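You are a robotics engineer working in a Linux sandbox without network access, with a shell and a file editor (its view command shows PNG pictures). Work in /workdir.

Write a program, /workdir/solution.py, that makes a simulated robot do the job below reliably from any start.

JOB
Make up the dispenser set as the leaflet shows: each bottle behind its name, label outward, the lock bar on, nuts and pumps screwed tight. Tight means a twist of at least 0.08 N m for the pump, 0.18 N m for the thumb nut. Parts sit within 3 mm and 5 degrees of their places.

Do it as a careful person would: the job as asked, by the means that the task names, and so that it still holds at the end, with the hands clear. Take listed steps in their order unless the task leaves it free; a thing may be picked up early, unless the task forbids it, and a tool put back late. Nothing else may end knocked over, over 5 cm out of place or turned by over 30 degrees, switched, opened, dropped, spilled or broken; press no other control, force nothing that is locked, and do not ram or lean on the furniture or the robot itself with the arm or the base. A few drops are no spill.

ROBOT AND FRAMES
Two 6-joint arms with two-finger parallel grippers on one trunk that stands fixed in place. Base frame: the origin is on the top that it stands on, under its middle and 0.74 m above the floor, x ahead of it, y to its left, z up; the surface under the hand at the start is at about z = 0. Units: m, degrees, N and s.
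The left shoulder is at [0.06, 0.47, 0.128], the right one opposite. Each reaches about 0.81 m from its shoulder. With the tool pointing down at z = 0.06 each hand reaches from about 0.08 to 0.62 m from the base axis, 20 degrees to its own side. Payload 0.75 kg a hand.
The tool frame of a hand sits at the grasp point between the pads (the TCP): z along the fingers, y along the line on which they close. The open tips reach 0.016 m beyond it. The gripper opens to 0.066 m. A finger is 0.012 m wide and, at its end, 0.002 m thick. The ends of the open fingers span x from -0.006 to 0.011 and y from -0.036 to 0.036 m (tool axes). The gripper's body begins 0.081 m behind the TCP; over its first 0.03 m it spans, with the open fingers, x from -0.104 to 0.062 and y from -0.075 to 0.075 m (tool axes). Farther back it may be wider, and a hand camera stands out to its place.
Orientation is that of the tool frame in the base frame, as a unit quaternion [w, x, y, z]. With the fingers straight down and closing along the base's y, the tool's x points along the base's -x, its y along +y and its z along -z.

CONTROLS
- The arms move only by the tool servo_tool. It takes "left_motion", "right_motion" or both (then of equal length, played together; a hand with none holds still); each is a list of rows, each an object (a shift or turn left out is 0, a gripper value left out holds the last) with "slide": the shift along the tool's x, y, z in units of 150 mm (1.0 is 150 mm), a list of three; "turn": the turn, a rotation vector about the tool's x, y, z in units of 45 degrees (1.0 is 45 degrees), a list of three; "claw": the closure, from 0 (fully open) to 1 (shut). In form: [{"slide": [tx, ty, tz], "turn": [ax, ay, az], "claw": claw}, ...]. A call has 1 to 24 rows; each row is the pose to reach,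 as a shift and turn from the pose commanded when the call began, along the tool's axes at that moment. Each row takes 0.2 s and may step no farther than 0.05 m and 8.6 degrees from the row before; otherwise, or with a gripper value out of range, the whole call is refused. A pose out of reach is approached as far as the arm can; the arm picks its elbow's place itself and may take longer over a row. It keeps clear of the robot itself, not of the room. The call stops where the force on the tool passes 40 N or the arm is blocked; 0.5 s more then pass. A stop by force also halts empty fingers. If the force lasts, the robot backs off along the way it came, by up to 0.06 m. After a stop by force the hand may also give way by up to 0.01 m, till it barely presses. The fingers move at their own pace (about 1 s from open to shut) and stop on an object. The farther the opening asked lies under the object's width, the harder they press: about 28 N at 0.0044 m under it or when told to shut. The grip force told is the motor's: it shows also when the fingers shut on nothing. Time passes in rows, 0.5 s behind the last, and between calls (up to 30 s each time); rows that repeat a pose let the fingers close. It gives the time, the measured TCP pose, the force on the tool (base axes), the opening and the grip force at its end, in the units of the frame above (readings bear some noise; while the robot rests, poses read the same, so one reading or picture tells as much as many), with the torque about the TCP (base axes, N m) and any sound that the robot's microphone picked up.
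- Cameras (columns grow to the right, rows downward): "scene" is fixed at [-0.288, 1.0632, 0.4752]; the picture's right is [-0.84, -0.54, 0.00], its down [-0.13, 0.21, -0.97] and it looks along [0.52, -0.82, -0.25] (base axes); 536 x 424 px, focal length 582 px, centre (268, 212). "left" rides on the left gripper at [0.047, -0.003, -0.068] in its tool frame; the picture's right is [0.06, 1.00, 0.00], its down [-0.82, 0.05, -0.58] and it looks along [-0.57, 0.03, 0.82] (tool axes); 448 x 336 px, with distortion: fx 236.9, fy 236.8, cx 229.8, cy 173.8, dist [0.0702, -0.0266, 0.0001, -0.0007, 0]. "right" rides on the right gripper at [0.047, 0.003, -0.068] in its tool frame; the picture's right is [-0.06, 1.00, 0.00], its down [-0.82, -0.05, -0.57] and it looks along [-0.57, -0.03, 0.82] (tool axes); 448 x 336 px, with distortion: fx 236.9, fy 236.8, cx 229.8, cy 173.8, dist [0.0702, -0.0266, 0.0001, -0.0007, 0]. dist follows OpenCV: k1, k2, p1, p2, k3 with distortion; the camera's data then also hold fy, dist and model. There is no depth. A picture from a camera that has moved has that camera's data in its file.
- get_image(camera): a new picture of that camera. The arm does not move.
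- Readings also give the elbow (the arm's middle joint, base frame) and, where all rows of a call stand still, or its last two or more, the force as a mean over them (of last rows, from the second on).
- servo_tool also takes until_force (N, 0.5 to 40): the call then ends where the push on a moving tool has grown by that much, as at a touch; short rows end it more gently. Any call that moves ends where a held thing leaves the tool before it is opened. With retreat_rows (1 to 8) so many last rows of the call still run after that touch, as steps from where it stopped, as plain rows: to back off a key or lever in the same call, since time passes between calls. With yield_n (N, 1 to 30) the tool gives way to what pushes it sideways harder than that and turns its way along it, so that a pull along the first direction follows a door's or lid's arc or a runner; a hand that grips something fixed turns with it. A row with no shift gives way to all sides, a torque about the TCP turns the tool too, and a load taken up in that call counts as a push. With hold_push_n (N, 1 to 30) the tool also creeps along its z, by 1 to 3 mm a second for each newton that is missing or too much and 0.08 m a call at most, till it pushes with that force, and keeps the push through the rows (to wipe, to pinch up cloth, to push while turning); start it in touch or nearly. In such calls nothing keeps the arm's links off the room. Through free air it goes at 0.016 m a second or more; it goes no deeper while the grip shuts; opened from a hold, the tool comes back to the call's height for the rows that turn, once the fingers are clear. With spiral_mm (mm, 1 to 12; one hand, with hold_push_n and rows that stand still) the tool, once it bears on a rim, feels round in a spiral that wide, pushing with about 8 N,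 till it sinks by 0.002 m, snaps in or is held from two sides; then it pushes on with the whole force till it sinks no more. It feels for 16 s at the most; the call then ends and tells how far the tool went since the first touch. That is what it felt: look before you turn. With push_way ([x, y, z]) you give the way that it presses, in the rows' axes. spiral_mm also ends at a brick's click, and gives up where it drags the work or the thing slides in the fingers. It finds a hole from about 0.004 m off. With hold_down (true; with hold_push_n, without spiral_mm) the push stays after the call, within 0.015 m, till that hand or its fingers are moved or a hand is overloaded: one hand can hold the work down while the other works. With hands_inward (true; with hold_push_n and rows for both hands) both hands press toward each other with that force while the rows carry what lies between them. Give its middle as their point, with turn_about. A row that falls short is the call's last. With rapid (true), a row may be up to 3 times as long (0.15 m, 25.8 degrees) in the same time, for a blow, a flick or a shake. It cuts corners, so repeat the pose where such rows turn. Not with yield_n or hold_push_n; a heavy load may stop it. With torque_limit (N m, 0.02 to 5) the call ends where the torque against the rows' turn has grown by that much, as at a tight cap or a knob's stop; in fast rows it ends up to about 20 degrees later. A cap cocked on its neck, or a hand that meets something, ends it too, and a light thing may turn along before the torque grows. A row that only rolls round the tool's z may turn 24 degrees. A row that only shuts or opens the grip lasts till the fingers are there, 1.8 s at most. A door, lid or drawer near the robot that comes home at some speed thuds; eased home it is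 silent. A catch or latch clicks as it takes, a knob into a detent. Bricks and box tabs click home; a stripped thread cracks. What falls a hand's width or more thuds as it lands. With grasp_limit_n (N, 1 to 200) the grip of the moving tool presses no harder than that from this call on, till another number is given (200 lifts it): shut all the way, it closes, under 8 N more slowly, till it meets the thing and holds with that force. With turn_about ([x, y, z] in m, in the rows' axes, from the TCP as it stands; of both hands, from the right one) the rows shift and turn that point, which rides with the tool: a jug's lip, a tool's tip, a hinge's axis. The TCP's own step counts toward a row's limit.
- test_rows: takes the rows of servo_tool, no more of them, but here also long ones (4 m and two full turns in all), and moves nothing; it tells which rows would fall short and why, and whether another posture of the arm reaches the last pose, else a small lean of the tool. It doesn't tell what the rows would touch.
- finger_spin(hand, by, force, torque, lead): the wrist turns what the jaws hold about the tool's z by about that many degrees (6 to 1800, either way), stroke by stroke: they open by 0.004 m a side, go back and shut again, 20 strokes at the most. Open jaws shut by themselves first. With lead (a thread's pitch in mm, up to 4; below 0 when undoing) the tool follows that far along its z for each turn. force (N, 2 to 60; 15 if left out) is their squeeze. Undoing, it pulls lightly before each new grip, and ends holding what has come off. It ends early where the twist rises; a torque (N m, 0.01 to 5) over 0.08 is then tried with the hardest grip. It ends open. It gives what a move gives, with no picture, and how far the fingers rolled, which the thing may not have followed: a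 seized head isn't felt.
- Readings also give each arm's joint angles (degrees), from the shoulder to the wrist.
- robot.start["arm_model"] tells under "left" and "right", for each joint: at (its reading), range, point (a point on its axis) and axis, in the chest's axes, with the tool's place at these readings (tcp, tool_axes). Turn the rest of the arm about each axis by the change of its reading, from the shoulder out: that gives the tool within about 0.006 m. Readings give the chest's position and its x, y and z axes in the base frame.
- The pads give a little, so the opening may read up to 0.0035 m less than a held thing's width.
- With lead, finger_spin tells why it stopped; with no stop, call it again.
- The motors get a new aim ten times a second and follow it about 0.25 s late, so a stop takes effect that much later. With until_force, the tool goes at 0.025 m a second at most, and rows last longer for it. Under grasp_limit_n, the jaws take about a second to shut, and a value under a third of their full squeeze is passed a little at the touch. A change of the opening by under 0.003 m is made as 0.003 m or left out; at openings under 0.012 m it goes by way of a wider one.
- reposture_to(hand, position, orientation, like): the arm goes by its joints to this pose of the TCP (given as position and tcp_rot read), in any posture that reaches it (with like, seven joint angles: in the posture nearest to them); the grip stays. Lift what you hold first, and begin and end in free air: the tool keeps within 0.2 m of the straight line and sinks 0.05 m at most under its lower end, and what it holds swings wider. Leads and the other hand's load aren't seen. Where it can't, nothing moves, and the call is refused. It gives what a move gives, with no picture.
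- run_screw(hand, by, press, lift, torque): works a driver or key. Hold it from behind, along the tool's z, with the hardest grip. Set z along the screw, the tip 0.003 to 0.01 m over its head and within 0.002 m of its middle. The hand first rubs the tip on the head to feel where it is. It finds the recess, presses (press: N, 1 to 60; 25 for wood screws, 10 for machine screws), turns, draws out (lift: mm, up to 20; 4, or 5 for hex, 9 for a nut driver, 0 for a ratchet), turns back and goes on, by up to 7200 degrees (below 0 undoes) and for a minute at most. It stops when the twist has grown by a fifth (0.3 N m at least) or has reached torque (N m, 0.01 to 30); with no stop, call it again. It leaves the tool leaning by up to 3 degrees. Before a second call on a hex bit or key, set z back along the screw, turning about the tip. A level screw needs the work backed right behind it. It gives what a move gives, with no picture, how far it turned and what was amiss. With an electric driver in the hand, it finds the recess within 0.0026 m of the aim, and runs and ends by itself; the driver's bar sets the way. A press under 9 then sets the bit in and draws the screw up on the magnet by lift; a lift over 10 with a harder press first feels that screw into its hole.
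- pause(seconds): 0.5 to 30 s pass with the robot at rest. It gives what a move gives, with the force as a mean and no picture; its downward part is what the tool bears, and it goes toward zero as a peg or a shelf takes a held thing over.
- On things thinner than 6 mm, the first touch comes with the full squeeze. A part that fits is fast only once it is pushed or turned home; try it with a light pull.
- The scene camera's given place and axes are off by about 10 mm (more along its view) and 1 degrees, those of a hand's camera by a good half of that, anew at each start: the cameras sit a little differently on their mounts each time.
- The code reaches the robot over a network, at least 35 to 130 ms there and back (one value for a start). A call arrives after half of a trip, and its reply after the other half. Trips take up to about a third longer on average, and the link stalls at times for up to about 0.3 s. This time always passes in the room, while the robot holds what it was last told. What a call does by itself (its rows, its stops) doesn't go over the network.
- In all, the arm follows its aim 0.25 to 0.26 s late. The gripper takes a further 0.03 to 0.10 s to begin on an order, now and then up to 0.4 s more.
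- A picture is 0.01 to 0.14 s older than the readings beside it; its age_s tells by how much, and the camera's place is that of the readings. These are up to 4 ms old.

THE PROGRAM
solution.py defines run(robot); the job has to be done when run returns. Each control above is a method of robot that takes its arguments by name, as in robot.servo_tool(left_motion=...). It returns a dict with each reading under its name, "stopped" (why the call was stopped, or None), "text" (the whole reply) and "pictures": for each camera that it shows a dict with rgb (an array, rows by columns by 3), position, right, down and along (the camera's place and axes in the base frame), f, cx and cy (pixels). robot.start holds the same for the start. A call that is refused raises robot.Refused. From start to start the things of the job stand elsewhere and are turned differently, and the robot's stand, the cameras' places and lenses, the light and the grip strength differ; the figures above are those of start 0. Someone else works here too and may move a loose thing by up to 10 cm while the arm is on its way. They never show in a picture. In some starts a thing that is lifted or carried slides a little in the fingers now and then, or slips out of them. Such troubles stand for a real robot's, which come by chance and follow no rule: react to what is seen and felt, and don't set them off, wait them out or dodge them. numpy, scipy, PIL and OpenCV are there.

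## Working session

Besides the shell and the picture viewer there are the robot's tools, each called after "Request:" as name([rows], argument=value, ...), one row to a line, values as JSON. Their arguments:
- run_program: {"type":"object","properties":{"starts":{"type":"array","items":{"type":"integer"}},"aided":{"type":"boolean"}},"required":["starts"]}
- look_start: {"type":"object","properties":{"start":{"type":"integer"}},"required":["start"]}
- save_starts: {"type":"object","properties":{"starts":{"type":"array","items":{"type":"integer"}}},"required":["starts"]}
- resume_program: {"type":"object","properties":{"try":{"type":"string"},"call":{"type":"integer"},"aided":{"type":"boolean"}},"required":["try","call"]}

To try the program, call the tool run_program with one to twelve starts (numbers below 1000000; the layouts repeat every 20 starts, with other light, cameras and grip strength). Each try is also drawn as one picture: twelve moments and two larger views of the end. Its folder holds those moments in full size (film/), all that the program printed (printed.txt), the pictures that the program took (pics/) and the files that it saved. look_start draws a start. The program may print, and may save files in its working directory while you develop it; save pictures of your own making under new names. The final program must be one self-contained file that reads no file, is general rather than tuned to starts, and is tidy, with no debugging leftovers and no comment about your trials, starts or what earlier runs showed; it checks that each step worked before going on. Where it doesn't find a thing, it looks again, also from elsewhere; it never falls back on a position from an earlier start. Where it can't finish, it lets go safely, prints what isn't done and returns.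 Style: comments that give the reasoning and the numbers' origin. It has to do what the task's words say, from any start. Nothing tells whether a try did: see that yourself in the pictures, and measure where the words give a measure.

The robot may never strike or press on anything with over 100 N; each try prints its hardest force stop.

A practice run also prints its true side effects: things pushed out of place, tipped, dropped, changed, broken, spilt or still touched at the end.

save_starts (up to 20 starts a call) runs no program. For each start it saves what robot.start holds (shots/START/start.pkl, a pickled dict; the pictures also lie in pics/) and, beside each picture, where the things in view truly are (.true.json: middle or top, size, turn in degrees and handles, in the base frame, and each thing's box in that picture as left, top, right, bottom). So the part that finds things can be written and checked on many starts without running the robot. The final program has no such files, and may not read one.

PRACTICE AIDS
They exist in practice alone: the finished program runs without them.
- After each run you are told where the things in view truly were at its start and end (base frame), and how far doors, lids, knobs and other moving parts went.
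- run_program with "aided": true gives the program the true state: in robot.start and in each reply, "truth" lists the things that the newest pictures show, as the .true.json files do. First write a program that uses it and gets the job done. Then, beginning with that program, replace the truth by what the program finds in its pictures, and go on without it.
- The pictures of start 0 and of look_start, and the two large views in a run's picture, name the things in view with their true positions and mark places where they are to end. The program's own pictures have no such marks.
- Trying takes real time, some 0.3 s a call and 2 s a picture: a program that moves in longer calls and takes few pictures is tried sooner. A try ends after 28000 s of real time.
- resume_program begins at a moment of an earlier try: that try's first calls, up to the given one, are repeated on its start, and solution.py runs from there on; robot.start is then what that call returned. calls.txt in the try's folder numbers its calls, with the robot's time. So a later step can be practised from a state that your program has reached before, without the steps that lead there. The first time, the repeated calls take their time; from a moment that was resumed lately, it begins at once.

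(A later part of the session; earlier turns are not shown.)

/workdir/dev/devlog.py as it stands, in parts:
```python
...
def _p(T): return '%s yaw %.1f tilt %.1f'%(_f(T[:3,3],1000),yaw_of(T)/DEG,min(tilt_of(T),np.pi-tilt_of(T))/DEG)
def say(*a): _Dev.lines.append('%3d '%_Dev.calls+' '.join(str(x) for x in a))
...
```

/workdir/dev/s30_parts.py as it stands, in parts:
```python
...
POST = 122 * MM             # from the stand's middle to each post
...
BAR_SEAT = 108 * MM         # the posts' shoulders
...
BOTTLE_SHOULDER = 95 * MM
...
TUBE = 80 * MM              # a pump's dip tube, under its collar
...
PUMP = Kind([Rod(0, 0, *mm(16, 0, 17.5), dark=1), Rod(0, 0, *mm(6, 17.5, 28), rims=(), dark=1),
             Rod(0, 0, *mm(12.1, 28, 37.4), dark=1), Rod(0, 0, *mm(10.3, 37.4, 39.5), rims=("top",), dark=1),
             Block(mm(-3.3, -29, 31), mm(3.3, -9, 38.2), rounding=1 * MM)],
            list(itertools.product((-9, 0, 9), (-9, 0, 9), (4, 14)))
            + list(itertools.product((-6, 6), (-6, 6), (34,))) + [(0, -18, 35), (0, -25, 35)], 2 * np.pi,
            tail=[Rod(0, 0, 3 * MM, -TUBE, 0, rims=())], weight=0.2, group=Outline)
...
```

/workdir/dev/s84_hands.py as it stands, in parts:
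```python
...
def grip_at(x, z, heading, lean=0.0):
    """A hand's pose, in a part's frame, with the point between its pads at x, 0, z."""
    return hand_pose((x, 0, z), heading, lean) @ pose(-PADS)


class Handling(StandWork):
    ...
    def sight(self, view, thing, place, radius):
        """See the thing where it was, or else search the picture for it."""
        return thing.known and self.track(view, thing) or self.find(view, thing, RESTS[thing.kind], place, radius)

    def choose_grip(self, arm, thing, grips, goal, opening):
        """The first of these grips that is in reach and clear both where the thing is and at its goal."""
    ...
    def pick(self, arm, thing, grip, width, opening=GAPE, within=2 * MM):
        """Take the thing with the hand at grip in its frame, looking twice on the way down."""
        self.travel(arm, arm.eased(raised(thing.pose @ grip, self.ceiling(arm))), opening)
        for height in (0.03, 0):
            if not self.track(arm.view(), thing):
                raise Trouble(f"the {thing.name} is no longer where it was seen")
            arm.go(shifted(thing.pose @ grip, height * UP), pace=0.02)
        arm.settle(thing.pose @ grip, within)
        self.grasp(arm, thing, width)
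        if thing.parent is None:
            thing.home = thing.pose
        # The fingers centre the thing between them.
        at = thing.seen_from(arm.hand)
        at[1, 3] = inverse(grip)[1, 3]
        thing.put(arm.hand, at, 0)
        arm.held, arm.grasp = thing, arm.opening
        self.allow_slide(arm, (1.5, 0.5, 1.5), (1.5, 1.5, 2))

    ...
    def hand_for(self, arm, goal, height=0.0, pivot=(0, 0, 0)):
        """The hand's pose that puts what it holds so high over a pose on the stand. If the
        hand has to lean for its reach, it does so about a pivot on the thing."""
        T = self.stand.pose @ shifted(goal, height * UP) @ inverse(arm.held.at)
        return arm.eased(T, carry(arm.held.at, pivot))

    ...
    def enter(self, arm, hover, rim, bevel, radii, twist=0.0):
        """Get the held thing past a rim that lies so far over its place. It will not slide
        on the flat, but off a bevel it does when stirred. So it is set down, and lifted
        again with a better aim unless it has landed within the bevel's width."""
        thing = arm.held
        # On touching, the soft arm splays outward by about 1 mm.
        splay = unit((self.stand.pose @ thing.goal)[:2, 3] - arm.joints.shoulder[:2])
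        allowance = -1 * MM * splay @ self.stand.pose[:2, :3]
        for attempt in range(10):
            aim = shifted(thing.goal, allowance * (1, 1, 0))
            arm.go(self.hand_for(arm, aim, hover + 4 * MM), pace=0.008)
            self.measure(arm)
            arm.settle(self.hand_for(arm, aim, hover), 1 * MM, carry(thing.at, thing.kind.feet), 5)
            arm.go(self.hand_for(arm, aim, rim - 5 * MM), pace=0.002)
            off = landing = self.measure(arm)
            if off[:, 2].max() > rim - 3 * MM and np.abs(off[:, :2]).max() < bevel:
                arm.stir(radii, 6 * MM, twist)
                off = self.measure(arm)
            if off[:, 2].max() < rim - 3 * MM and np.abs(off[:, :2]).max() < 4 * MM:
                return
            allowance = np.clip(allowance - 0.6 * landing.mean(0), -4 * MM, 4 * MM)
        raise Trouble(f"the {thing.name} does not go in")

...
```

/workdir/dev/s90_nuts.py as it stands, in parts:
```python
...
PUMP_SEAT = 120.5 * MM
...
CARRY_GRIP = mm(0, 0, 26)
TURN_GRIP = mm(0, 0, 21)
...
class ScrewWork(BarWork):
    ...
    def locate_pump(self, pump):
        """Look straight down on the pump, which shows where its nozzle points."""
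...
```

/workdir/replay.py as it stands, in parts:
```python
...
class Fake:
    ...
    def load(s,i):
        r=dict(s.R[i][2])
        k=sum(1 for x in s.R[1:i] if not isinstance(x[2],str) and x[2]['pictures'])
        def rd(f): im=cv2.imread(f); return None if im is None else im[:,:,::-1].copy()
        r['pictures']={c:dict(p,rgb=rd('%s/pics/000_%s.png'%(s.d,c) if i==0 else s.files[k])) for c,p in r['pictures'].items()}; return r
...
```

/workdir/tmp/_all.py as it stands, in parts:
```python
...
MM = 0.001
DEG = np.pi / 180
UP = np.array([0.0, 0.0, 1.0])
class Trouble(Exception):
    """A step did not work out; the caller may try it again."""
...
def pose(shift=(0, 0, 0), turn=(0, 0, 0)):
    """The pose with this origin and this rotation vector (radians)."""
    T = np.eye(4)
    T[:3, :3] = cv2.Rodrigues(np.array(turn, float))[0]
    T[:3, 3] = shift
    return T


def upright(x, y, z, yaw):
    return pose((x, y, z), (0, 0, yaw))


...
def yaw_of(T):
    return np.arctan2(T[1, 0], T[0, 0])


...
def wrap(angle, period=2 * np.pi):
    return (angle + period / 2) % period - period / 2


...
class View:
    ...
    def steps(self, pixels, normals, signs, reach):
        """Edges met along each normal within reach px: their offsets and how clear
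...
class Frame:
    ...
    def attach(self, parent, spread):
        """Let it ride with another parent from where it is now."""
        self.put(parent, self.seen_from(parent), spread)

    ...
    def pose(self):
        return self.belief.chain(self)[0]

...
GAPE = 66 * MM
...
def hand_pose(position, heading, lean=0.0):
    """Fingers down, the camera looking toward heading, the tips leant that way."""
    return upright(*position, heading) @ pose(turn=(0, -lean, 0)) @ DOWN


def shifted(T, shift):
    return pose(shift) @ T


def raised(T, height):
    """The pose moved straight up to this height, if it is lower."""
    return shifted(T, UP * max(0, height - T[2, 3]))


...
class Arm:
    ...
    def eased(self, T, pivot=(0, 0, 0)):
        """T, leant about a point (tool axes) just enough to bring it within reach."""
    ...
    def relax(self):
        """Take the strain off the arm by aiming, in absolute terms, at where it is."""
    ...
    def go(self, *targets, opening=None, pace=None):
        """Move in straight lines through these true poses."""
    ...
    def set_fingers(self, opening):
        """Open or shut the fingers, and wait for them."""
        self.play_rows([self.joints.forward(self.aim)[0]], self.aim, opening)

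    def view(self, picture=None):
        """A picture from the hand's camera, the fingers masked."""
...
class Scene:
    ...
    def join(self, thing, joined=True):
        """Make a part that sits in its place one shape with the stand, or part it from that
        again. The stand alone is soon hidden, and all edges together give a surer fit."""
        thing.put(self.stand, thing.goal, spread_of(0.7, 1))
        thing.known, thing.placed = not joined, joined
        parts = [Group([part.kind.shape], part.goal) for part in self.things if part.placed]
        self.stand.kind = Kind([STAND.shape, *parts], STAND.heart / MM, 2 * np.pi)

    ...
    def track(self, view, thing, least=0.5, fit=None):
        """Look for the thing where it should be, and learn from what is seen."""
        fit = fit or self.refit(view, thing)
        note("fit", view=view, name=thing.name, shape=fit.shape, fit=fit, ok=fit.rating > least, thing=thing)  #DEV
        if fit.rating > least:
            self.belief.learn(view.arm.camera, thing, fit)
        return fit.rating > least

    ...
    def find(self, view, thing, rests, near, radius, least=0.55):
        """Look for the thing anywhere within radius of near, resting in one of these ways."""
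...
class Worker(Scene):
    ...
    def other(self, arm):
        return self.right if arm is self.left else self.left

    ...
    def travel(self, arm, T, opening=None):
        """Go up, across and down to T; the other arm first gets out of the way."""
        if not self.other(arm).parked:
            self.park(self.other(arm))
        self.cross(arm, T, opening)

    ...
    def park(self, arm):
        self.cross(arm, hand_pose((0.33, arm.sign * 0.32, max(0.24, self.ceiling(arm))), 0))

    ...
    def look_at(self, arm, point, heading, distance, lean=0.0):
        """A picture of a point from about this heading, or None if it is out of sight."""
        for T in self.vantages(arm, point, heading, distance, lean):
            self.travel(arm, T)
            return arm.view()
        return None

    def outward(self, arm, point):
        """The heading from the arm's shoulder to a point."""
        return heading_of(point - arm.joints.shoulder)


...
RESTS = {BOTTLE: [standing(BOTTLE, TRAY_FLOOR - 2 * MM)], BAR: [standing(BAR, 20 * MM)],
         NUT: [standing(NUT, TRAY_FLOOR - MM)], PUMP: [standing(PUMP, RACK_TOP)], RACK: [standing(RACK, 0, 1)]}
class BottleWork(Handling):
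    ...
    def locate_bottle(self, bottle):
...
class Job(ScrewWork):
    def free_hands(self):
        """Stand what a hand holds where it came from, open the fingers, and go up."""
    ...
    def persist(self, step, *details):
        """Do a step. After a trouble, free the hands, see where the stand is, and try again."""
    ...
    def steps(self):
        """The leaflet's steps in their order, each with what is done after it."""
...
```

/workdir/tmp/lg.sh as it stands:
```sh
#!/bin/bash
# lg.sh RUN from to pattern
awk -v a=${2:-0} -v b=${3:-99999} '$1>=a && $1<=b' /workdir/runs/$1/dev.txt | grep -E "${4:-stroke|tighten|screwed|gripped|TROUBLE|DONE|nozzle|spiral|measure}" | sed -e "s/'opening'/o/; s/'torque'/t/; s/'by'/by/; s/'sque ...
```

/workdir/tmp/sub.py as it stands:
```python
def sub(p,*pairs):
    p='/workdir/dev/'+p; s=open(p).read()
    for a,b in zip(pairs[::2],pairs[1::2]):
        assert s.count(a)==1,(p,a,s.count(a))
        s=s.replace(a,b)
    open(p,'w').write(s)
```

```bash
cd /workdir; tmp/lg.sh 046_start102 324 349 . 150 | grep -v " go "; echo; tmp/lg.sh 046_start107 214 233 . 150 | grep -v " go "; echo; tmp/lg.sh 046_start102 126 146 . 150 | grep -v " go "; echo;  tmp/lg.sh 046_start101 110 152 "measure|hold" 150
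```

```text
324 DONE {step: the first thumb nut}
327    l OK  thumb nut r0.52 m0.57 n40 c0.00 s0 [311.5 259.6 5.2] yaw -0.3 tilt 0.2
329    l OK  thumb nut r0.57 m0.61 n60 c0.00 s1 [310.9 259.3 8.0] yaw -40.5 tilt 0.2
331    l BAD thumb nut r0.44 m0.45 n103 c0.00 s2 [309.8 259.5 7.6] yaw -40.1 tilt 0.8
331 TROUBLE {text: the thumb nut is no longer where it was seen}
334    l OK  stand r0.72 m0.72 n590 c0.00 s3 [225.2 1.5 -0.8] yaw 10.4 tilt 0.1
336    l OK  thumb nut r0.57 m0.62 n41 c0.00 s0 [311.3 259.1 7.4] yaw -40.2 tilt 0.3
338    l OK  thumb nut r0.61 m0.65 n60 c0.00 s1 [311.0 258.8 8.9] yaw -39.7 tilt 0.3
340    l BAD thumb nut r0.47 m0.49 n101 c0.00 s1 [310.6 258.6 6.3] yaw -40.6 tilt 0.4
340 TROUBLE {text: the thumb nut is no longer where it was seen}
343    l OK  stand r0.72 m0.73 n594 c0.00 s1 [225.1 1.1 -0.6] yaw 10.5 tilt 0.1
345    l OK  thumb nut r0.57 m0.62 n41 c0.00 s0 [310.6 259.1 8.3] yaw -39.6 tilt 0.3
347    l OK  thumb nut r0.60 m0.64 n60 c0.00 s1 [310.9 258.4 9.3] yaw -40.4 tilt 0.4
349    l OK  thumb nut r0.53 m0.55 n104 c0.00 s5 [308.8 259.8 9.8] yaw -39.8 tilt 0.7

217    l OK  find thumb nut r0.65 m0.70 n46 c1.00 s0 [314.8 258.6 4.4] yaw -0.1 tilt 0.1
217    find thumb nut NOT FOUND
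219    find thumb nut NOT FOUND
221    l OK  find thumb nut r0.68 m0.75 n37 c1.00 s0 [414.9 264.7 5.0] yaw 0.1 tilt 0.0
223    l OK  thumb nut r0.61 m0.66 n58 c0.00 s0 [415.1 265.2 6.0] yaw -29.5 tilt 0.1
225    l BAD thumb nut r0.12 m0.12 n103 c0.00 s0 [415.3 265.3 6.6] yaw -29.3 tilt 0.1
225 TROUBLE {text: the thumb nut is no longer where it was seen}
228    l OK  stand r0.73 m0.74 n512 c0.00 s2 [216.1 -0.5 0.4] yaw -168.3 tilt 0.5
230    l BAD thumb nut r0.21 m0.23 n40 c0.00 s1 [416.2 263.0 4.7] yaw -29.7 tilt 0.2
230    l OK  find thumb nut r0.56 m0.62 n35 c1.00 s0 [470.9 265.0 5.9] yaw -0.2 tilt 0.1
232    l OK  thumb nut r0.63 m0.67 n60 c0.00 s0 [470.9 264.6 6.3] yaw -26.3 tilt 0.2

126    r OK  stand r0.71 m0.71 n498 c0.00 s0 [226.6 -2.0 -0.0] yaw 12.0 tilt 0.0
126    r OK  conditioner bottle r0.72 m0.76 n88 c0.00 s1 [226.2 -1.0 11.2] yaw 11.8 tilt 0.1
126    l OK  stand r0.58 m0.59 n647 c0.00 s6 [225.6 -3.5 1.4] yaw 12.6 tilt 0.6
126    l OK  conditioner bottle r0.60 m0.61 n181 c0.00 s3 [225.8 -3.5 13.2] yaw 11.8 tilt 1.1
126 measure {off: [[0.1, -0.0, -0.3]], turn: [-0.5, 0.1, -0.8]}
126 DONE {step: the conditioner bottle}
129    find body wash bottle NOT FOUND
131    l OK  find body wash bottle r0.63 m0.71 n128 c0.50 s1 [247.0 336.5 3.8] yaw 9.4 tilt 0.4
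131 lettering {name: body wash bottle, faces: {0: 0.005, 90: -0.002}}
133    l BAD body wash bottle r0.00 m0.00 n6 c0.00 s0 [246.6 336.6 4.0] yaw 9.4 tilt 0.3
133    find body wash bottle NOT FOUND
135    find body wash bottle NOT FOUND
137    l OK  find body wash bottle r0.88 m0.95 n47 c0.65 s1 [245.0 334.6 3.4] yaw 10.2 tilt 0.1
137 lettering {name: body wash bottle, faces: {90: 0.02, 180: 0.0}}
139    l OK  body wash bottle r0.66 m0.69 n87 c0.00 s1 [247.6 335.1 4.0] yaw 10.4 tilt 0.3
139 lettering {name: body wash bottle, faces: {}}
139 TROUBLE {text: the body wash bottle was not found}
141    l OK  stand r0.75 m0.75 n500 c0.00 s1 [226.1 -1.0 -0.7] yaw 12.2 tilt 0.3
143    l OK  body wash bottle r0.68 m0.71 n107 c0.00 s1 [247.7 335.6 4.8] yaw 10.1 tilt 0.3
143 lettering {name: body wash bottle, faces: {270: 0.167}}
146    l OK  body wash bottle r0.63 m0.64 n192 c0.00 s1 [246.4 335.9 5.2] yaw -80.2 tilt 0.4

121 hold {steady: 0.4991, slid: 0.4871}
125 hold {steady: 0.4343, slid: 0.4864}
126 measure {off: [[-6.8, 2.7, 58.3]], turn: [0.9, 2.7, 0.2]}
128 hold {steady: 0.4239, slid: 0.4508}
129 measure {off: [[2.1, 1.9, 30.4]], turn: [0.3, 0.3, 0.0]}
134 hold {steady: 0.4687, slid: 0.4692}
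135 measure {off: [[0.0, 1.1, 20.3]], turn: [-0.0, -0.2, -0.2]}
137 hold {steady: 0.4826, slid: 0.4891}
138 measure {off: [[0.0, 1.2, 20.0]], turn: [-0.3, -0.6, -0.5]}
140 hold {steady: 0.2084, slid: 0.3966}
141 measure {off: [[-8.8, -0.7, 15.4]], turn: [-0.3, -4.6, -0.5]}
143 hold {steady: 0.3426, slid: 0.4374}
144 measure {off: [[-7.3, -1.2, 13.0]], turn: [-0.3, -9.0, -0.7]}
146 hold {steady: 0.3731, slid: 0.5087}
147 measure {off: [[8.9, -1.1, 16.2]], turn: [-0.1, -18.6, -0.1]}
149 hold {steady: 0.5059, slid: 0.5196}
150 measure {off: [[9.7, -1.5, 15.0]], turn: [-0.2, -19.4, 0.1]}
```

```bash
cd /workdir; python3 - <<'E'
import cv2,numpy as np
f=[('046_start102',331),('046_start107',219),('046_start107',225),('046_start102',129),('046_start102',133),('046_start102',135),('046_start101',138),('046_start101',141),('046_start101',150)]
ims=[cv2.resize(cv2.imread('/workdir/runs/%s/v%03d.jpg'%a),None,fx=.55,fy=.55,interpolation=cv2.INTER_AREA) for a in f]
cv2.imwrite('/workdir/tmp/m.png',np.vstack([np.hstack(ims[i:i+3]) for i in(0,3,6)]))
E
tmp/lg.sh 046_start101 129 150 . 190 | grep -E " go |bottle" | cut -c1-150
```

```text
129    r BAD conditioner bottle r0.33 m0.36 n53 c0.00 s0 [225.9 1.1 42.4] yaw 12.1 tilt 0.6
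130 l go [226.9 0.1 134.3] hd 11 lean 5 off [2.6 0.3 -1.8] [-0.1 0.2 0.7] F [3.1 -9.7 -2.2] lag [0.4 -2.2 -0.1 -0.3 0.1 0.0] mv [0.1 -0.0 0.8 -0.1 -1.
131 l go [226.9 0.1 134.3] hd 11 lean 5 off [0.5 1.1 -1.2] [0.4 0.1 -0.2] F [0.9 -4.0 -3.2] lag [0.3 -2.3 -0.5 -0.2 -0.1 -0.3] mv [0.3 -0.0 -0.1 -0.2 
132 l go [226.9 0.1 134.3] hd 11 lean 5 off [0.3 0.1 -0.6] [-0.0 -0.0 0.3] F [2.9 -5.8 -2.4] lag [0.3 -2.2 -0.4 -0.0 -0.0 -0.0] mv [0.1 -0.2 0.2 -0.0 
133 l go [226.9 0.1 124.3] hd 11 lean 5 off [-0.6 -0.1 3.0] [-0.2 0.1 -0.4] F [0.9 -4.6 -0.2] lag [0.2 -1.2 -0.1 -0.2 -0.2 -0.2] mv [0.0 -0.0 1.3 0.2 
134    l OK  conditioner bottle r0.47 m0.48 n237 c0.00 s2 in hand [-11.1 0.5 -93.7 0.2 5.0 0.7]
135    r BAD conditioner bottle r0.36 m0.39 n45 c0.00 s3 [224.7 0.3 32.5] yaw 12.1 tilt 0.1
137    l OK  conditioner bottle r0.48 m0.49 n236 c0.00 s1 in hand [-10.8 0.6 -93.9 0.2 4.9 0.8]
138    r BAD conditioner bottle r0.40 m0.44 n45 c0.00 s5 [225.0 0.5 32.2] yaw 11.9 tilt 0.5
139 l go [227.4 -0.8 104.3] hd 11 lean 5 off [-11.3 -2.8 15.4] [-1.3 -0.0 -0.9] F [-3.1 -1.6 13.9] lag [-1.1 0.2 0.1 -0.3 -0.8 -0.1] mv [0.9 -0.2 1.6 
140    l OK  conditioner bottle r0.40 m0.41 n220 c0.00 s8 in hand [-6.0 2.3 -93.2 1.7 -0.9 1.3]
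141    r BAD conditioner bottle r0.27 m0.30 n43 c0.00 s1 [216.4 -3.7 27.1] yaw 11.8 tilt 4.4
143    l OK  conditioner bottle r0.44 m0.45 n201 c0.00 s1 in hand [1.2 2.4 -92.7 1.8 -5.8 1.3]
144    r BAD conditioner bottle r0.30 m0.33 n37 c0.00 s1 [216.9 -4.5 24.6] yaw 11.3 tilt 8.7
146    l OK  conditioner bottle r0.51 m0.53 n234 c0.00 s7 in hand [19.2 3.3 -87.6 2.1 -15.6 1.7]
147    r OK  conditioner bottle r0.69 m0.75 n44 c0.00 s0 [233.2 -0.7 28.2] yaw 12.1 tilt 18.6
149    l OK  conditioner bottle r0.51 m0.53 n235 c0.00 s9 in hand [20.0 3.6 -86.9 2.4 -16.3 1.6]
150    r OK  conditioner bottle r0.67 m0.73 n43 c0.00 s1 [234.2 -0.8 26.9] yaw 12.2 tilt 19.3
```

View /workdir/tmp/m.png

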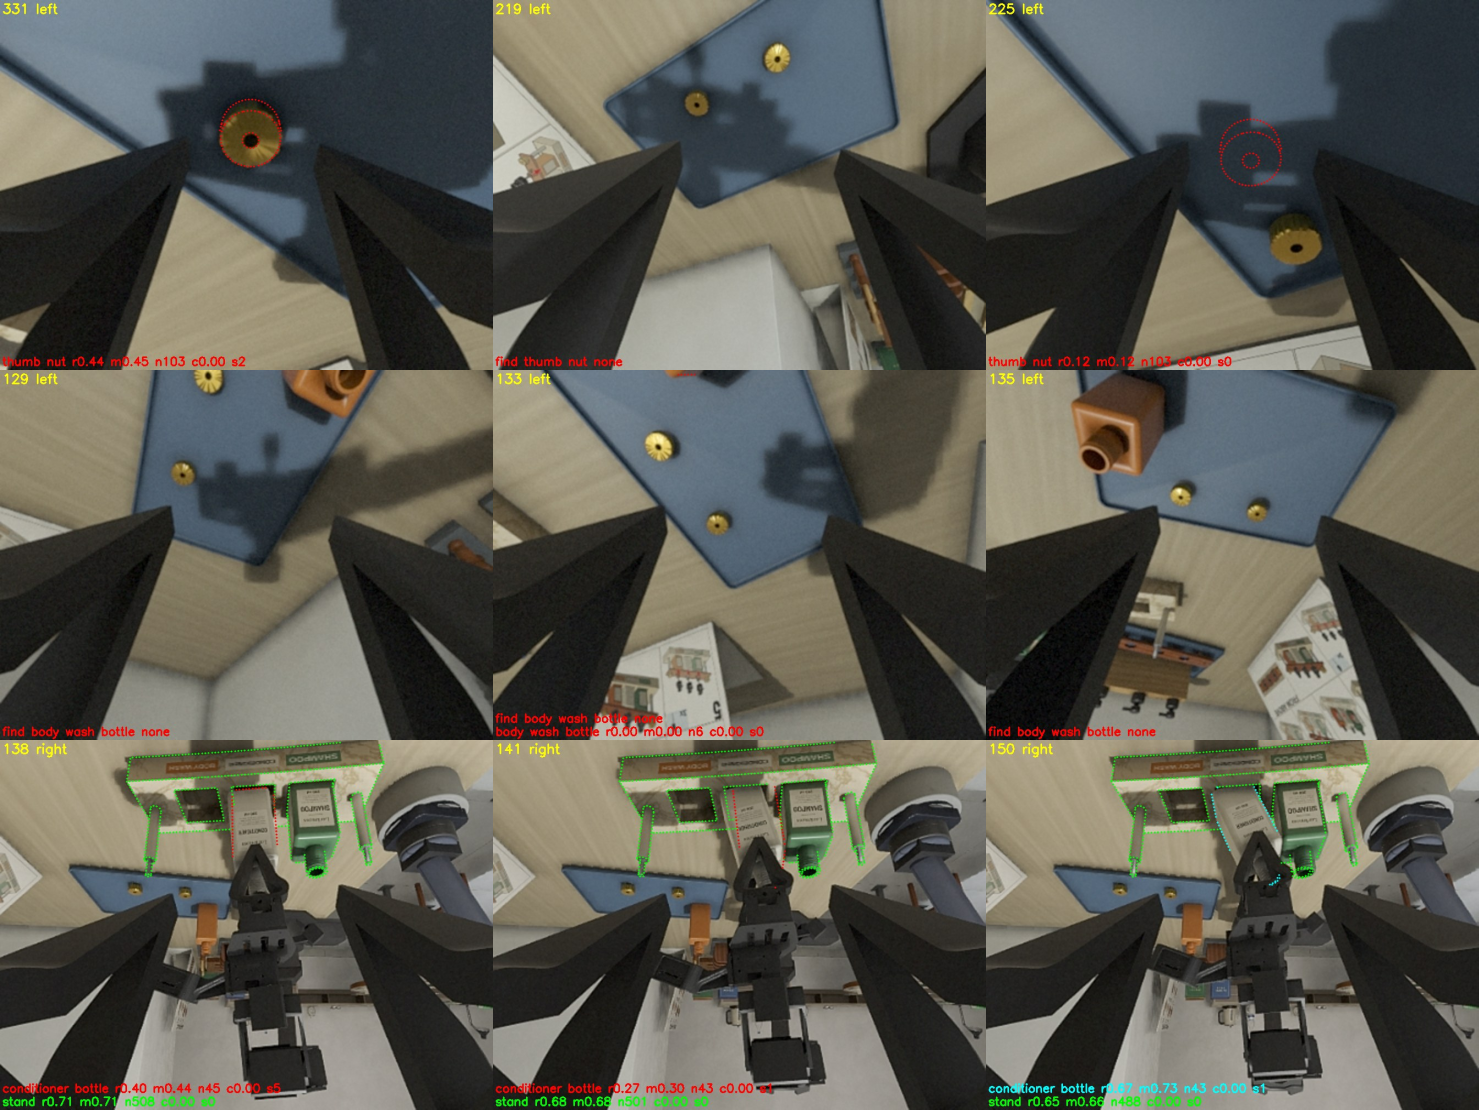

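```bash
cd /workdir; cat build.py; python3 - <<'E'
import sys; sys.path.insert(0,'tmp')
from sub import sub
sub('s84_hands.py','if not self.track(arm.view(), thing):\n                raise Trouble(f"the {thing.name} is no','if not self.track(arm.view(), thing, 0.35):\n                raise Trouble(f"the {thing.name} is no',
'''            if off[:, 2].max() > rim - 3 * MM and np.abs(off[:, :2]).max() < bevel:''','''            if off[:, 2].max() > rim - 5 * MM and np.abs(off[:, :2]).max() < bevel:''',
'if off[:, 2].max() < rim - 3 * MM and','if off[:, 2].max() < rim - 5 * MM and',
'return thing.known and self.track(view, thing) or self.find(view, thing, RESTS[thing.kind], place, radius)','return thing.known and self.track(view, thing, 0.45) or self.find(view, thing, RESTS[thing.kind], place, radius, 0.48)')
E
cat > dev/e15.py <<'E'


def run(robot):
    job = Job(robot)
    rng = np.random.default_rng(int(abs(robot.start['left_position'][0]) * 1e4))
    for s in list(job.steps())[:4]:
        job.persist(*s[1:])

    def drop(arm, T):
        thing = arm.held
        arm.go(shifted(arm.pose, (0.09 if thing.kind is PUMP else 0.03) * UP))
        plain, share = arm.call, rng.uniform(0.05, 0.9)
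        if not job.other(arm).parked:
            job.park(job.other(arm))

        def call(control, **o):
            rows = o.get(arm.side + '_motion')
            if rows and len(rows) > 6:
                for r in rows[int(share * len(rows)):]:
                    r['claw'] = 0.0
            return plain(control, **o)
        arm.call = call
        try:
            job.travel(arm, T)
        except Trouble as t:
            pass
        arm.call = plain
        say('DROPPED', thing.name, _p(arm.pose))
        thing.attach(None, 0); thing.known = False; thing.placed = False; arm.held = None
        arm.relax(); arm.set_fingers(GAPE)
        arm.go(arm.eased(raised(arm.pose, 0.2)))
        here = arm.pose[:3, 3] * (1, 1, 0)
        for turn in (0, 60):
            job.look_at(arm, here, job.outward(arm, here) + arm.sign * turn * DEG, 0.28)

    def attempt(f, *a):
        try:
            f(*a)
        except Trouble as t:
            say('TROUBLE', t)
            job.free_hands()

    def nut(nut, end):
        arm = job.left
        nut.turn(job.outward(arm, nut.middle) - yaw_of(nut.pose))
        nut.goal = upright(end, 0, 0.116, wrap(yaw_of(job.stand.pose), np.pi) - 90 * DEG - yaw_of(job.stand.pose))
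        job.pick(arm, nut, hand_pose(CARRY_GRIP, 0), 26 * MM, 44 * MM, 1.2 * MM)
        drop(arm, job.hand_for(arm, nut.goal, 0.04))

    def pump(pump, bottle):
        arm = job.right
        job.locate_pump(pump)
        pump.goal = pose((bottle.goal[0, 3], 0, PUMP_SEAT))
        grips = [hand_pose(TURN_GRIP, h * DEG) for h in (90, -90)]
        job.pick(arm, pump, job.choose_grip(arm, pump, grips, job.stand.pose @ pump.goal, 46 * MM), 32 * MM, 46 * MM, 1.2 * MM)
        drop(arm, job.hand_for(arm, pump.goal, 0.114, (0, 0, -TUBE)))

    def bar():
        arm, bar = job.right, job.bar
        if abs(wrap(yaw_of(bar.pose) - yaw_of(job.stand.pose))) > 90 * DEG:
            bar.turn(np.pi)
        bar.goal = pose((0, 0, BAR_SEAT))
        grips = [grip_at(x * MM, 16 * MM, h * DEG) for x in (33, -33) for h in (0, 180)]
        job.pick(arm, bar, job.choose_grip(arm, bar, grips, job.stand.pose @ bar.goal, 56 * MM), 44 * MM, 56 * MM)
        drop(arm, job.hand_for(arm, bar.goal, 0.05))

    def bottle(b):
        arm = job.left
        job.locate_bottle(b)
        grips = [grip_at(0, BOTTLE_SHOULDER - 2 * MM, h * DEG) for h in (90, -90, 0, 180)]
        job.pick(arm, b, job.choose_grip(arm, b, grips, job.stand.pose @ b.goal, GAPE), 48 * MM)
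        drop(arm, job.hand_for(arm, b.goal, 0.06))

    attempt(job.locate_bottle, job.bottles[0])
    attempt(job.locate_nut, job.nuts[0]); attempt(job.locate_nut, job.nuts[1])
    for n, e in zip(job.nuts, (-POST, POST)):
        if n.known: attempt(nut, n, e)
    attempt(job.survey_rack, job.bar)
    attempt(bar)
    for p, b in zip(job.pumps, job.bottles):
        if p.known: attempt(pump, p, b)
    for b in job.bottles:
        attempt(bottle, b)
    say('TOUR')
    for arm in job.arms:
        for x, y in ((0.2, 0.32), (0.4, 0.32), (0.4, 0.13), (0.2, 0.13)):
            here = np.array([x, arm.sign * y, 0])
            job.look_at(arm, here, job.outward(arm, here), 0.3)
    robot.get_image(camera='scene')
E
python3 build.py dev/e15.py
```

```text
"""python3 build.py [final] [extra.py] [RUN CALL]: joins dev/sNN_*.py into solution.py.
With RUN and CALL the job's state at that call is embedded; extra.py then defines resume(job)."""
import glob,sys,re,os,io,pickle,base64,zlib
src=''.join(open(f).read() for f in sorted(glob.glob('/workdir/dev/s[0-9][0-9]_*.py')))
if 'final' in sys.argv:
    src=''.join(l for l in src.splitlines(True) if not l.rstrip().endswith('#DEV'))
else:
    src+=''.join(open(a).read() for a in sys.argv[1:] if a.endswith('.py'))
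    rest=[a for a in sys.argv[1:] if not a.endswith('.py')]
    if rest:
        import replay
        d,n=os.path.abspath('runs/'+rest[0]),int(rest[1]); cache=f'{d}/state{n}.bin'
        if not os.path.exists(cache): open(cache,'wb').write(replay.state_at(d,n))
        src+='''
_STATE=%r
def run(robot):
    import io,base64,zlib
    class U(pickle.Unpickler):
        def persistent_load(s,n): return robot if n=='robot' else None if n=='none' else globals().get(n) or globals()['Job']
    job=U(io.BytesIO(zlib.decompress(base64.b64decode(_STATE)))).load(); _Dev.scene=job; _Dev.calls=%d
    job.__class__=[c for c in globals().values() if isinstance(c,type) and issubclass(c,Scene)][-1]
    for a in job.arms: a.take(robot.start)
    resume(job)
'''%(base64.b64encode(zlib.compress(open(cache,'rb').read())).decode(),n)
    src+=open('/workdir/dev/devlog.py').read()
compile(src,'solution.py','exec'); open('/workdir/solution.py','w').write(src); print(len(src.splitlines()),'lines')
2204 lines
```

Request:
run_program(starts=[1,3,4,8,9,10], aided=true)

```text
start 1: the program ran to its end; ended at 384 s after 265 calls; force stops 0; side effects: soap conditioner was dropped, not set down; soap nut1 was dropped, not set down; soap shampoo was dropped, not set down; soap body was dropped, not set down; picture: runs/047_start1/film.png
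truly, at the start (base frame, m): dispenser stand middle [0.319, 0.011, 0.064], turned -6.0 degrees; shampoo bottle middle [0.38, 0.36, 0.068], turned -92.0 degrees; conditioner bottle middle [0.48, 0.356, 0.068], turned -92.0 degrees; body wash bottle middle [0.28, 0.364, 0.068], turned -92.0 degrees; lock bar middle [0.377, -0.172, 0.024], turned -8.0 degrees; pump middle [0.274, -0.249, 0.074], turned -98.0 degrees; pump middle [0.358, -0.26, 0.074], turned -98.0 degrees; pump middle [0.443, -0.271, 0.074], turned -98.0 degrees; thumb nut middle [0.327, 0.277, 0.016], turned -2.0 degrees; thumb nut middle [0.427, 0.273, 0.016], turned -2.0 degrees; blue pump tray middle [0.371, -0.216, 0.047], turned -98.0 degrees; blue bottle tray middle [0.379, 0.325, 0.007], turned -92.0 degrees; dispenser leaflet middle [0.684, 0.057, 0.133], turned -91.0 degrees
truly, at the end (base frame, m): dispenser stand middle [0.22, 0.0, 0.064], turned 11.0 degrees; shampoo bottle middle [0.223, 0.287, 0.039], turned -2.0 degrees; conditioner bottle middle [0.285, 0.089, 0.062], turned -16.0 degrees; body wash bottle middle [0.22, 0.203, 0.024], turned 163.0 degrees; lock bar middle [0.376, -0.172, 0.024], turned -8.0 degrees; pump middle [0.136, -0.108, 0.013], turned 124.0 degrees; pump middle [0.236, -0.133, 0.014], turned -67.0 degrees; pump middle [0.149, -0.276, 0.016], turned -56.0 degrees; thumb nut middle [0.33, 0.294, 0.019], turned -23.0 degrees; thumb nut middle [0.302, 0.132, 0.01], turned -85.0 degrees; blue bottle tray middle [0.379, 0.325, 0.007], turned -92.0 degrees; blue pump tray middle [0.371, -0.216, 0.047], turned -98.0 degrees

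start 3: the program ran to its end; ended at 357 s after 251 calls; force stops 0; side effects: soap shampoo was dropped, not set down; soap nut1 was dropped, not set down; soap bar was dropped, not set down; soap nut0 was dropped, not set down; soap body was dropped, not set down; soap conditioner was dropped, not set down; picture: runs/047_start3/film.png
truly, at the start (base frame, m): dispenser stand middle [0.352, 0.051, 0.064], turned -176.0 degrees; shampoo bottle middle [0.349, 0.391, 0.068], turned -72.0 degrees; conditioner bottle middle [0.444, 0.422, 0.068], turned -72.0 degrees; body wash bottle middle [0.254, 0.36, 0.068], turned -72.0 degrees; lock bar middle [0.386, -0.247, 0.024], turned -1.0 degrees; pump middle [0.292, -0.335, 0.074], turned -91.0 degrees; pump middle [0.377, -0.337, 0.074], turned -91.0 degrees; pump middle [0.454, -0.315, 0.074], turned -114.0 degrees; thumb nut middle [0.328, 0.295, 0.016], turned 18.0 degrees; thumb nut middle [0.423, 0.326, 0.016], turned 18.0 degrees; blue pump tray middle [0.385, -0.292, 0.047], turned -91.0 degrees; blue bottle tray middle [0.36, 0.358, 0.007], turned -72.0 degrees; dispenser leaflet middle [0.685, 0.013, 0.133], turned -99.0 degrees
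truly, at the end (base frame, m): dispenser stand middle [0.216, -0.003, 0.064], turned -169.0 degrees; shampoo bottle middle [0.402, 0.321, 0.03], turned 27.0 degrees; conditioner bottle middle [0.437, 0.412, 0.068], turned -71.0 degrees; body wash bottle middle [0.251, 0.345, 0.068], turned -76.0 degrees; lock bar middle [0.326, -0.177, 0.015], turned -10.0 degrees; pump middle [0.285, -0.04, 0.015], turned -65.0 degrees; pump middle [0.257, -0.074, 0.017], turned -69.0 degrees; pump middle [0.433, -0.066, 0.013], turned -100.0 degrees; thumb nut middle [0.282, 0.24, 0.016], turned -3.0 degrees; thumb nut middle [0.251, 0.077, 0.01], turned -127.0 degrees; blue bottle tray middle [0.36, 0.358, 0.007], turned -72.0 degrees; blue pump tray middle [0.385, -0.292, 0.047], turned -91.0 degrees

start 4: the program ran to its end; ended at 362 s after 258 calls; force stops 0; side effects: soap conditioner was dropped, not set down; soap bar was dropped, not set down; soap nut1 was dropped, not set down; soap shampoo was dropped, not set down; soap nut0 was dropped, not set down; picture: runs/047_start4/film.png
truly, at the start (base frame, m): dispenser stand middle [0.397, 0.026, 0.064], turned -111.0 degrees; shampoo bottle middle [0.363, 0.393, 0.068], turned -86.0 degrees; conditioner bottle middle [0.463, 0.401, 0.068], turned -86.0 degrees; body wash bottle middle [0.264, 0.385, 0.068], turned -86.0 degrees; lock bar middle [0.342, -0.236, 0.024], turned 12.0 degrees; pump middle [0.271, -0.343, 0.074], turned -78.0 degrees; pump middle [0.355, -0.325, 0.074], turned -78.0 degrees; pump middle [0.438, -0.307, 0.074], turned -78.0 degrees; thumb nut middle [0.32, 0.305, 0.016], turned 4.0 degrees; thumb nut middle [0.42, 0.312, 0.016], turned 4.0 degrees; blue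 pump tray middle [0.351, -0.28, 0.047], turned -78.0 degrees; blue bottle tray middle [0.366, 0.358, 0.007], turned -86.0 degrees; dispenser leaflet middle [0.656, 0.11, 0.133], turned -92.0 degrees
truly, at the end (base frame, m): dispenser stand middle [0.209, -0.001, 0.064], turned -172.0 degrees; shampoo bottle middle [0.372, 0.329, 0.068], turned -91.0 degrees; conditioner bottle middle [0.427, 0.144, 0.024], turned -113.0 degrees; body wash bottle middle [0.272, 0.386, 0.068], turned -86.0 degrees; lock bar middle [0.34, -0.232, 0.024], turned 11.0 degrees; pump middle [0.303, -0.153, 0.013], turned -147.0 degrees; pump middle [0.278, -0.183, 0.029], turned 28.0 degrees; pump middle [0.183, -0.161, 0.013], turned -160.0 degrees; thumb nut middle [0.183, 0.123, 0.01], turned -21.0 degrees; thumb nut middle [0.423, 0.28, 0.019], turned -44.0 degrees; blue bottle tray middle [0.366, 0.358, 0.007], turned -86.0 degrees; blue pump tray middle [0.351, -0.28, 0.047], turned -78.0 degrees; dispenser leaflet middle [0.656, 0.11, 0.133], turned -92.0 degrees

start 8: the program ran to its end; ended at 360 s after 244 calls; force stops 0; side effects: soap bar was dropped, not set down; soap body was dropped, not set down; soap nut1 was dropped, not set down; soap conditioner was dropped, not set down; picture: runs/047_start8/film.png
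truly, at the start (base frame, m): dispenser stand middle [0.373, 0.028, 0.064], turned -148.0 degrees; shampoo bottle middle [0.364, 0.379, 0.068], turned -99.0 degrees; conditioner bottle middle [0.463, 0.364, 0.068], turned -99.0 degrees; body wash bottle middle [0.265, 0.394, 0.068], turned -99.0 degrees; lock bar middle [0.338, -0.231, 0.024], turned 18.0 degrees; pump middle [0.277, -0.344, 0.074], turned -72.0 degrees; pump middle [0.354, -0.336, 0.074], turned 162.0 degrees; pump middle [0.44, -0.293, 0.074], turned -72.0 degrees; thumb nut middle [0.302, 0.303, 0.016], turned -9.0 degrees; thumb nut middle [0.401, 0.288, 0.016], turned -9.0 degrees; blue pump tray middle [0.351, -0.274, 0.047], turned -72.0 degrees; blue bottle tray middle [0.359, 0.345, 0.007], turned -99.0 degrees; dispenser leaflet middle [0.651, -0.053, 0.133], turned -91.0 degrees
truly, at the end (base frame, m): dispenser stand middle [0.221, 0.002, 0.064], turned -170.0 degrees; shampoo bottle middle [0.363, 0.378, 0.068], turned -96.0 degrees; conditioner bottle middle [0.429, 0.305, 0.068], turned -105.0 degrees; body wash bottle middle [0.272, 0.357, 0.03], turned 63.0 degrees; lock bar middle [0.327, -0.216, 0.024], turned 15.0 degrees; pump middle [0.182, -0.052, 0.035], turned 91.0 degrees; pump middle [0.358, -0.23, 0.028], turned 7.0 degrees; pump middle [0.234, -0.1, 0.013], turned 171.0 degrees; thumb nut middle [0.298, 0.303, 0.016], turned -13.0 degrees; thumb nut middle [0.289, 0.162, 0.013], turned -68.0 degrees; blue bottle tray middle [0.359, 0.345, 0.007], turned -99.0 degrees; blue pump tray middle [0.351, -0.274, 0.047], turned -72.0 degrees; spindle middle [0.295, 0.64, 0.056], turned 0.0 degrees; divider middle [0.185, 0.643, 0.044], turned -90.0 degrees; spindle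 middle [0.295, 0.69, 0.056], turned 0.0 degrees; divider middle [0.185, 0.691, 0.044], turned -90.0 degrees

start 9: the program ran to its end; ended at 343 s after 244 calls; force stops 0; side effects: soap body was dropped, not set down; soap nut1 was dropped, not set down; soap conditioner was dropped, not set down; soap shampoo was dropped, not set down; soap bar was dropped, not set down; picture: runs/047_start9/film.png
truly, at the start (base frame, m): dispenser stand middle [0.37, 0.033, 0.064], turned -177.0 degrees; shampoo bottle middle [0.343, 0.361, 0.068], turned -100.0 degrees; conditioner bottle middle [0.441, 0.343, 0.068], turned -100.0 degrees; body wash bottle middle [0.244, 0.379, 0.068], turned -100.0 degrees; lock bar middle [0.375, -0.118, 0.024], turned -6.0 degrees; pump middle [0.275, -0.198, 0.074], turned -96.0 degrees; pump middle [0.347, -0.188, 0.074], turned -63.0 degrees; pump middle [0.444, -0.215, 0.074], turned -96.0 degrees; thumb nut middle [0.377, 0.268, 0.016], turned -10.0 degrees; blue bottle tray middle [0.337, 0.326, 0.007], turned -100.0 degrees; blue pump tray middle [0.371, -0.162, 0.047], turned -96.0 degrees; dispenser leaflet middle [0.689, -0.02, 0.133], turned -88.0 degrees
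truly, at the end (base frame, m): dispenser stand middle [0.223, -0.002, 0.064], turned -169.0 degrees; shampoo bottle middle [0.454, 0.091, 0.024], turned -154.0 degrees; conditioner bottle middle [0.443, 0.333, 0.068], turned -104.0 degrees; body wash bottle middle [0.144, 0.156, 0.024], turned 57.0 degrees; lock bar middle [0.306, -0.056, 0.018], turned 8.0 degrees; pump middle [0.427, 0.039, 0.013], turned -109.0 degrees; pump middle [0.348, -0.031, 0.077], turned 110.0 degrees; pump middle [0.392, -0.132, 0.019], turned -125.0 degrees; thumb nut middle [0.277, 0.29, 0.016], turned -12.0 degrees; thumb nut middle [0.172, 0.05, 0.01], turned -57.0 degrees; blue bottle tray middle [0.337, 0.326, 0.007], turned -100.0 degrees; blue pump tray middle [0.37, -0.163, 0.047], turned -96.0 degrees

start 10: the program ran to its end; ended at 410 s after 288 calls; force stops 0; side effects: soap shampoo was dropped, not set down; soap nut1 was dropped, not set down; soap conditioner was dropped, not set down; picture: runs/047_start10/film.png
truly, at the start (base frame, m): dispenser stand middle [0.338, -0.039, 0.064], turned -170.0 degrees; shampoo bottle middle [0.362, 0.378, 0.068], turned -90.0 degrees; conditioner bottle middle [0.462, 0.378, 0.068], turned -90.0 degrees; body wash bottle middle [0.262, 0.377, 0.068], turned -90.0 degrees; lock bar middle [0.358, -0.202, 0.024], turned 3.0 degrees; pump middle [0.271, -0.296, 0.074], turned -87.0 degrees; pump middle [0.356, -0.292, 0.074], turned -87.0 degrees; pump middle [0.44, -0.273, 0.074], turned -15.0 degrees; thumb nut middle [0.312, 0.292, 0.016], turned 0.0 degrees; thumb nut middle [0.412, 0.293, 0.016], turned 0.0 degrees; blue pump tray middle [0.36, -0.247, 0.047], turned -87.0 degrees; blue bottle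 tray middle [0.362, 0.343, 0.007], turned -90.0 degrees; dispenser leaflet middle [0.632, 0.118, 0.133], turned -90.0 degrees
truly, at the end (base frame, m): dispenser stand middle [0.221, -0.002, 0.064], turned -171.0 degrees; shampoo bottle middle [0.369, 0.289, 0.068], turned -140.0 degrees; conditioner bottle middle [0.484, 0.26, 0.038], turned -124.0 degrees; body wash bottle middle [0.197, 0.129, 0.062], turned -141.0 degrees; lock bar middle [0.357, -0.204, 0.024], turned 3.0 degrees; pump middle [0.16, -0.112, 0.021], turned 39.0 degrees; pump middle [0.123, -0.08, 0.013], turned 93.0 degrees; pump middle [0.207, 0.025, 0.063], turned -90.0 degrees; thumb nut middle [0.224, 0.342, 0.018], turned -39.0 degrees; thumb nut middle [0.294, 0.112, 0.013], turned -45.0 degrees; blue bottle tray middle [0.362, 0.343, 0.007], turned -90.0 degrees; blue pump tray middle [0.36, -0.247, 0.047], turned -87.0 degrees; dispenser leaflet middle [0.632, 0.118, 0.133], turned -90.0 degrees
```

```bash
cd /workdir; python3 - <<'E'
import pickle,cv2,glob,numpy as np,os
ims=[]
for s in (1,3,4,8,9,10):
    d='runs/047_start%d'%s
    R=pickle.load(open(d+'/log.pkl','rb'))['replies']
    T={}
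    for r in R[-20:]:
        if not isinstance(r[2],str):
            for t in r[2].get('truth') or []: T[(t['name'],tuple(t['centre']))]=t
    print(s,'; '.join('%s z%.0f t%.0f'%(t['name'].split()[-1],t['centre'][2]*1000,t['tilt']) for t in sorted(T.values(),key=lambda t:t['name']) if t['name'].split()[-1] in('bottle','bar','pump','nut')))
    f=sorted(glob.glob(d+'/pics/*.png'),key=lambda f:int(os.path.basename(f).split('_')[0]))
    ims+=[cv2.resize(((cv2.imread(f[k])/255)**.7*255).astype(np.uint8),(400,300),interpolation=cv2.INTER_AREA) for k in(-9,-6,-2,-3)]
cv2.imwrite('tmp/m.png',np.vstack([np.hstack(ims[i:i+4]) for i in range(0,24,4)]))
E
```

```text
1 bottle z24 t90; bottle z62 t0; bar z24 t0; pump z13 t90; pump z14 t91; pump z16 t90; bottle z39 t82; nut z19 t90; nut z10 t180
3 bottle z68 t0; bottle z68 t0; bar z15 t14; pump z15 t90; pump z17 t89; pump z13 t90; bottle z30 t90; nut z16 t4; nut z10 t180
4 bottle z68 t0; bottle z24 t90; bar z24 t0; pump z13 t90; pump z29 t101; pump z13 t90; bottle z68 t0; nut z10 t0; nut z19 t90
8 bottle z30 t90; bottle z68 t0; bar z24 t0; pump z35 t116; pump z28 t102; pump z13 t90; bottle z68 t0; nut z16 t0; nut z13 t90
9 bottle z24 t90; bottle z68 t0; bar z18 t15; pump z13 t90; pump z77 t177; pump z19 t90; bottle z24 t90; nut z10 t0; nut z16 t0
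10 bottle z62 t0; bottle z38 t84; bar z24 t0; pump z21 t101; pump z13 t90; pump z63 t134; bottle z68 t0; nut z18 t51; nut z13 t90
```

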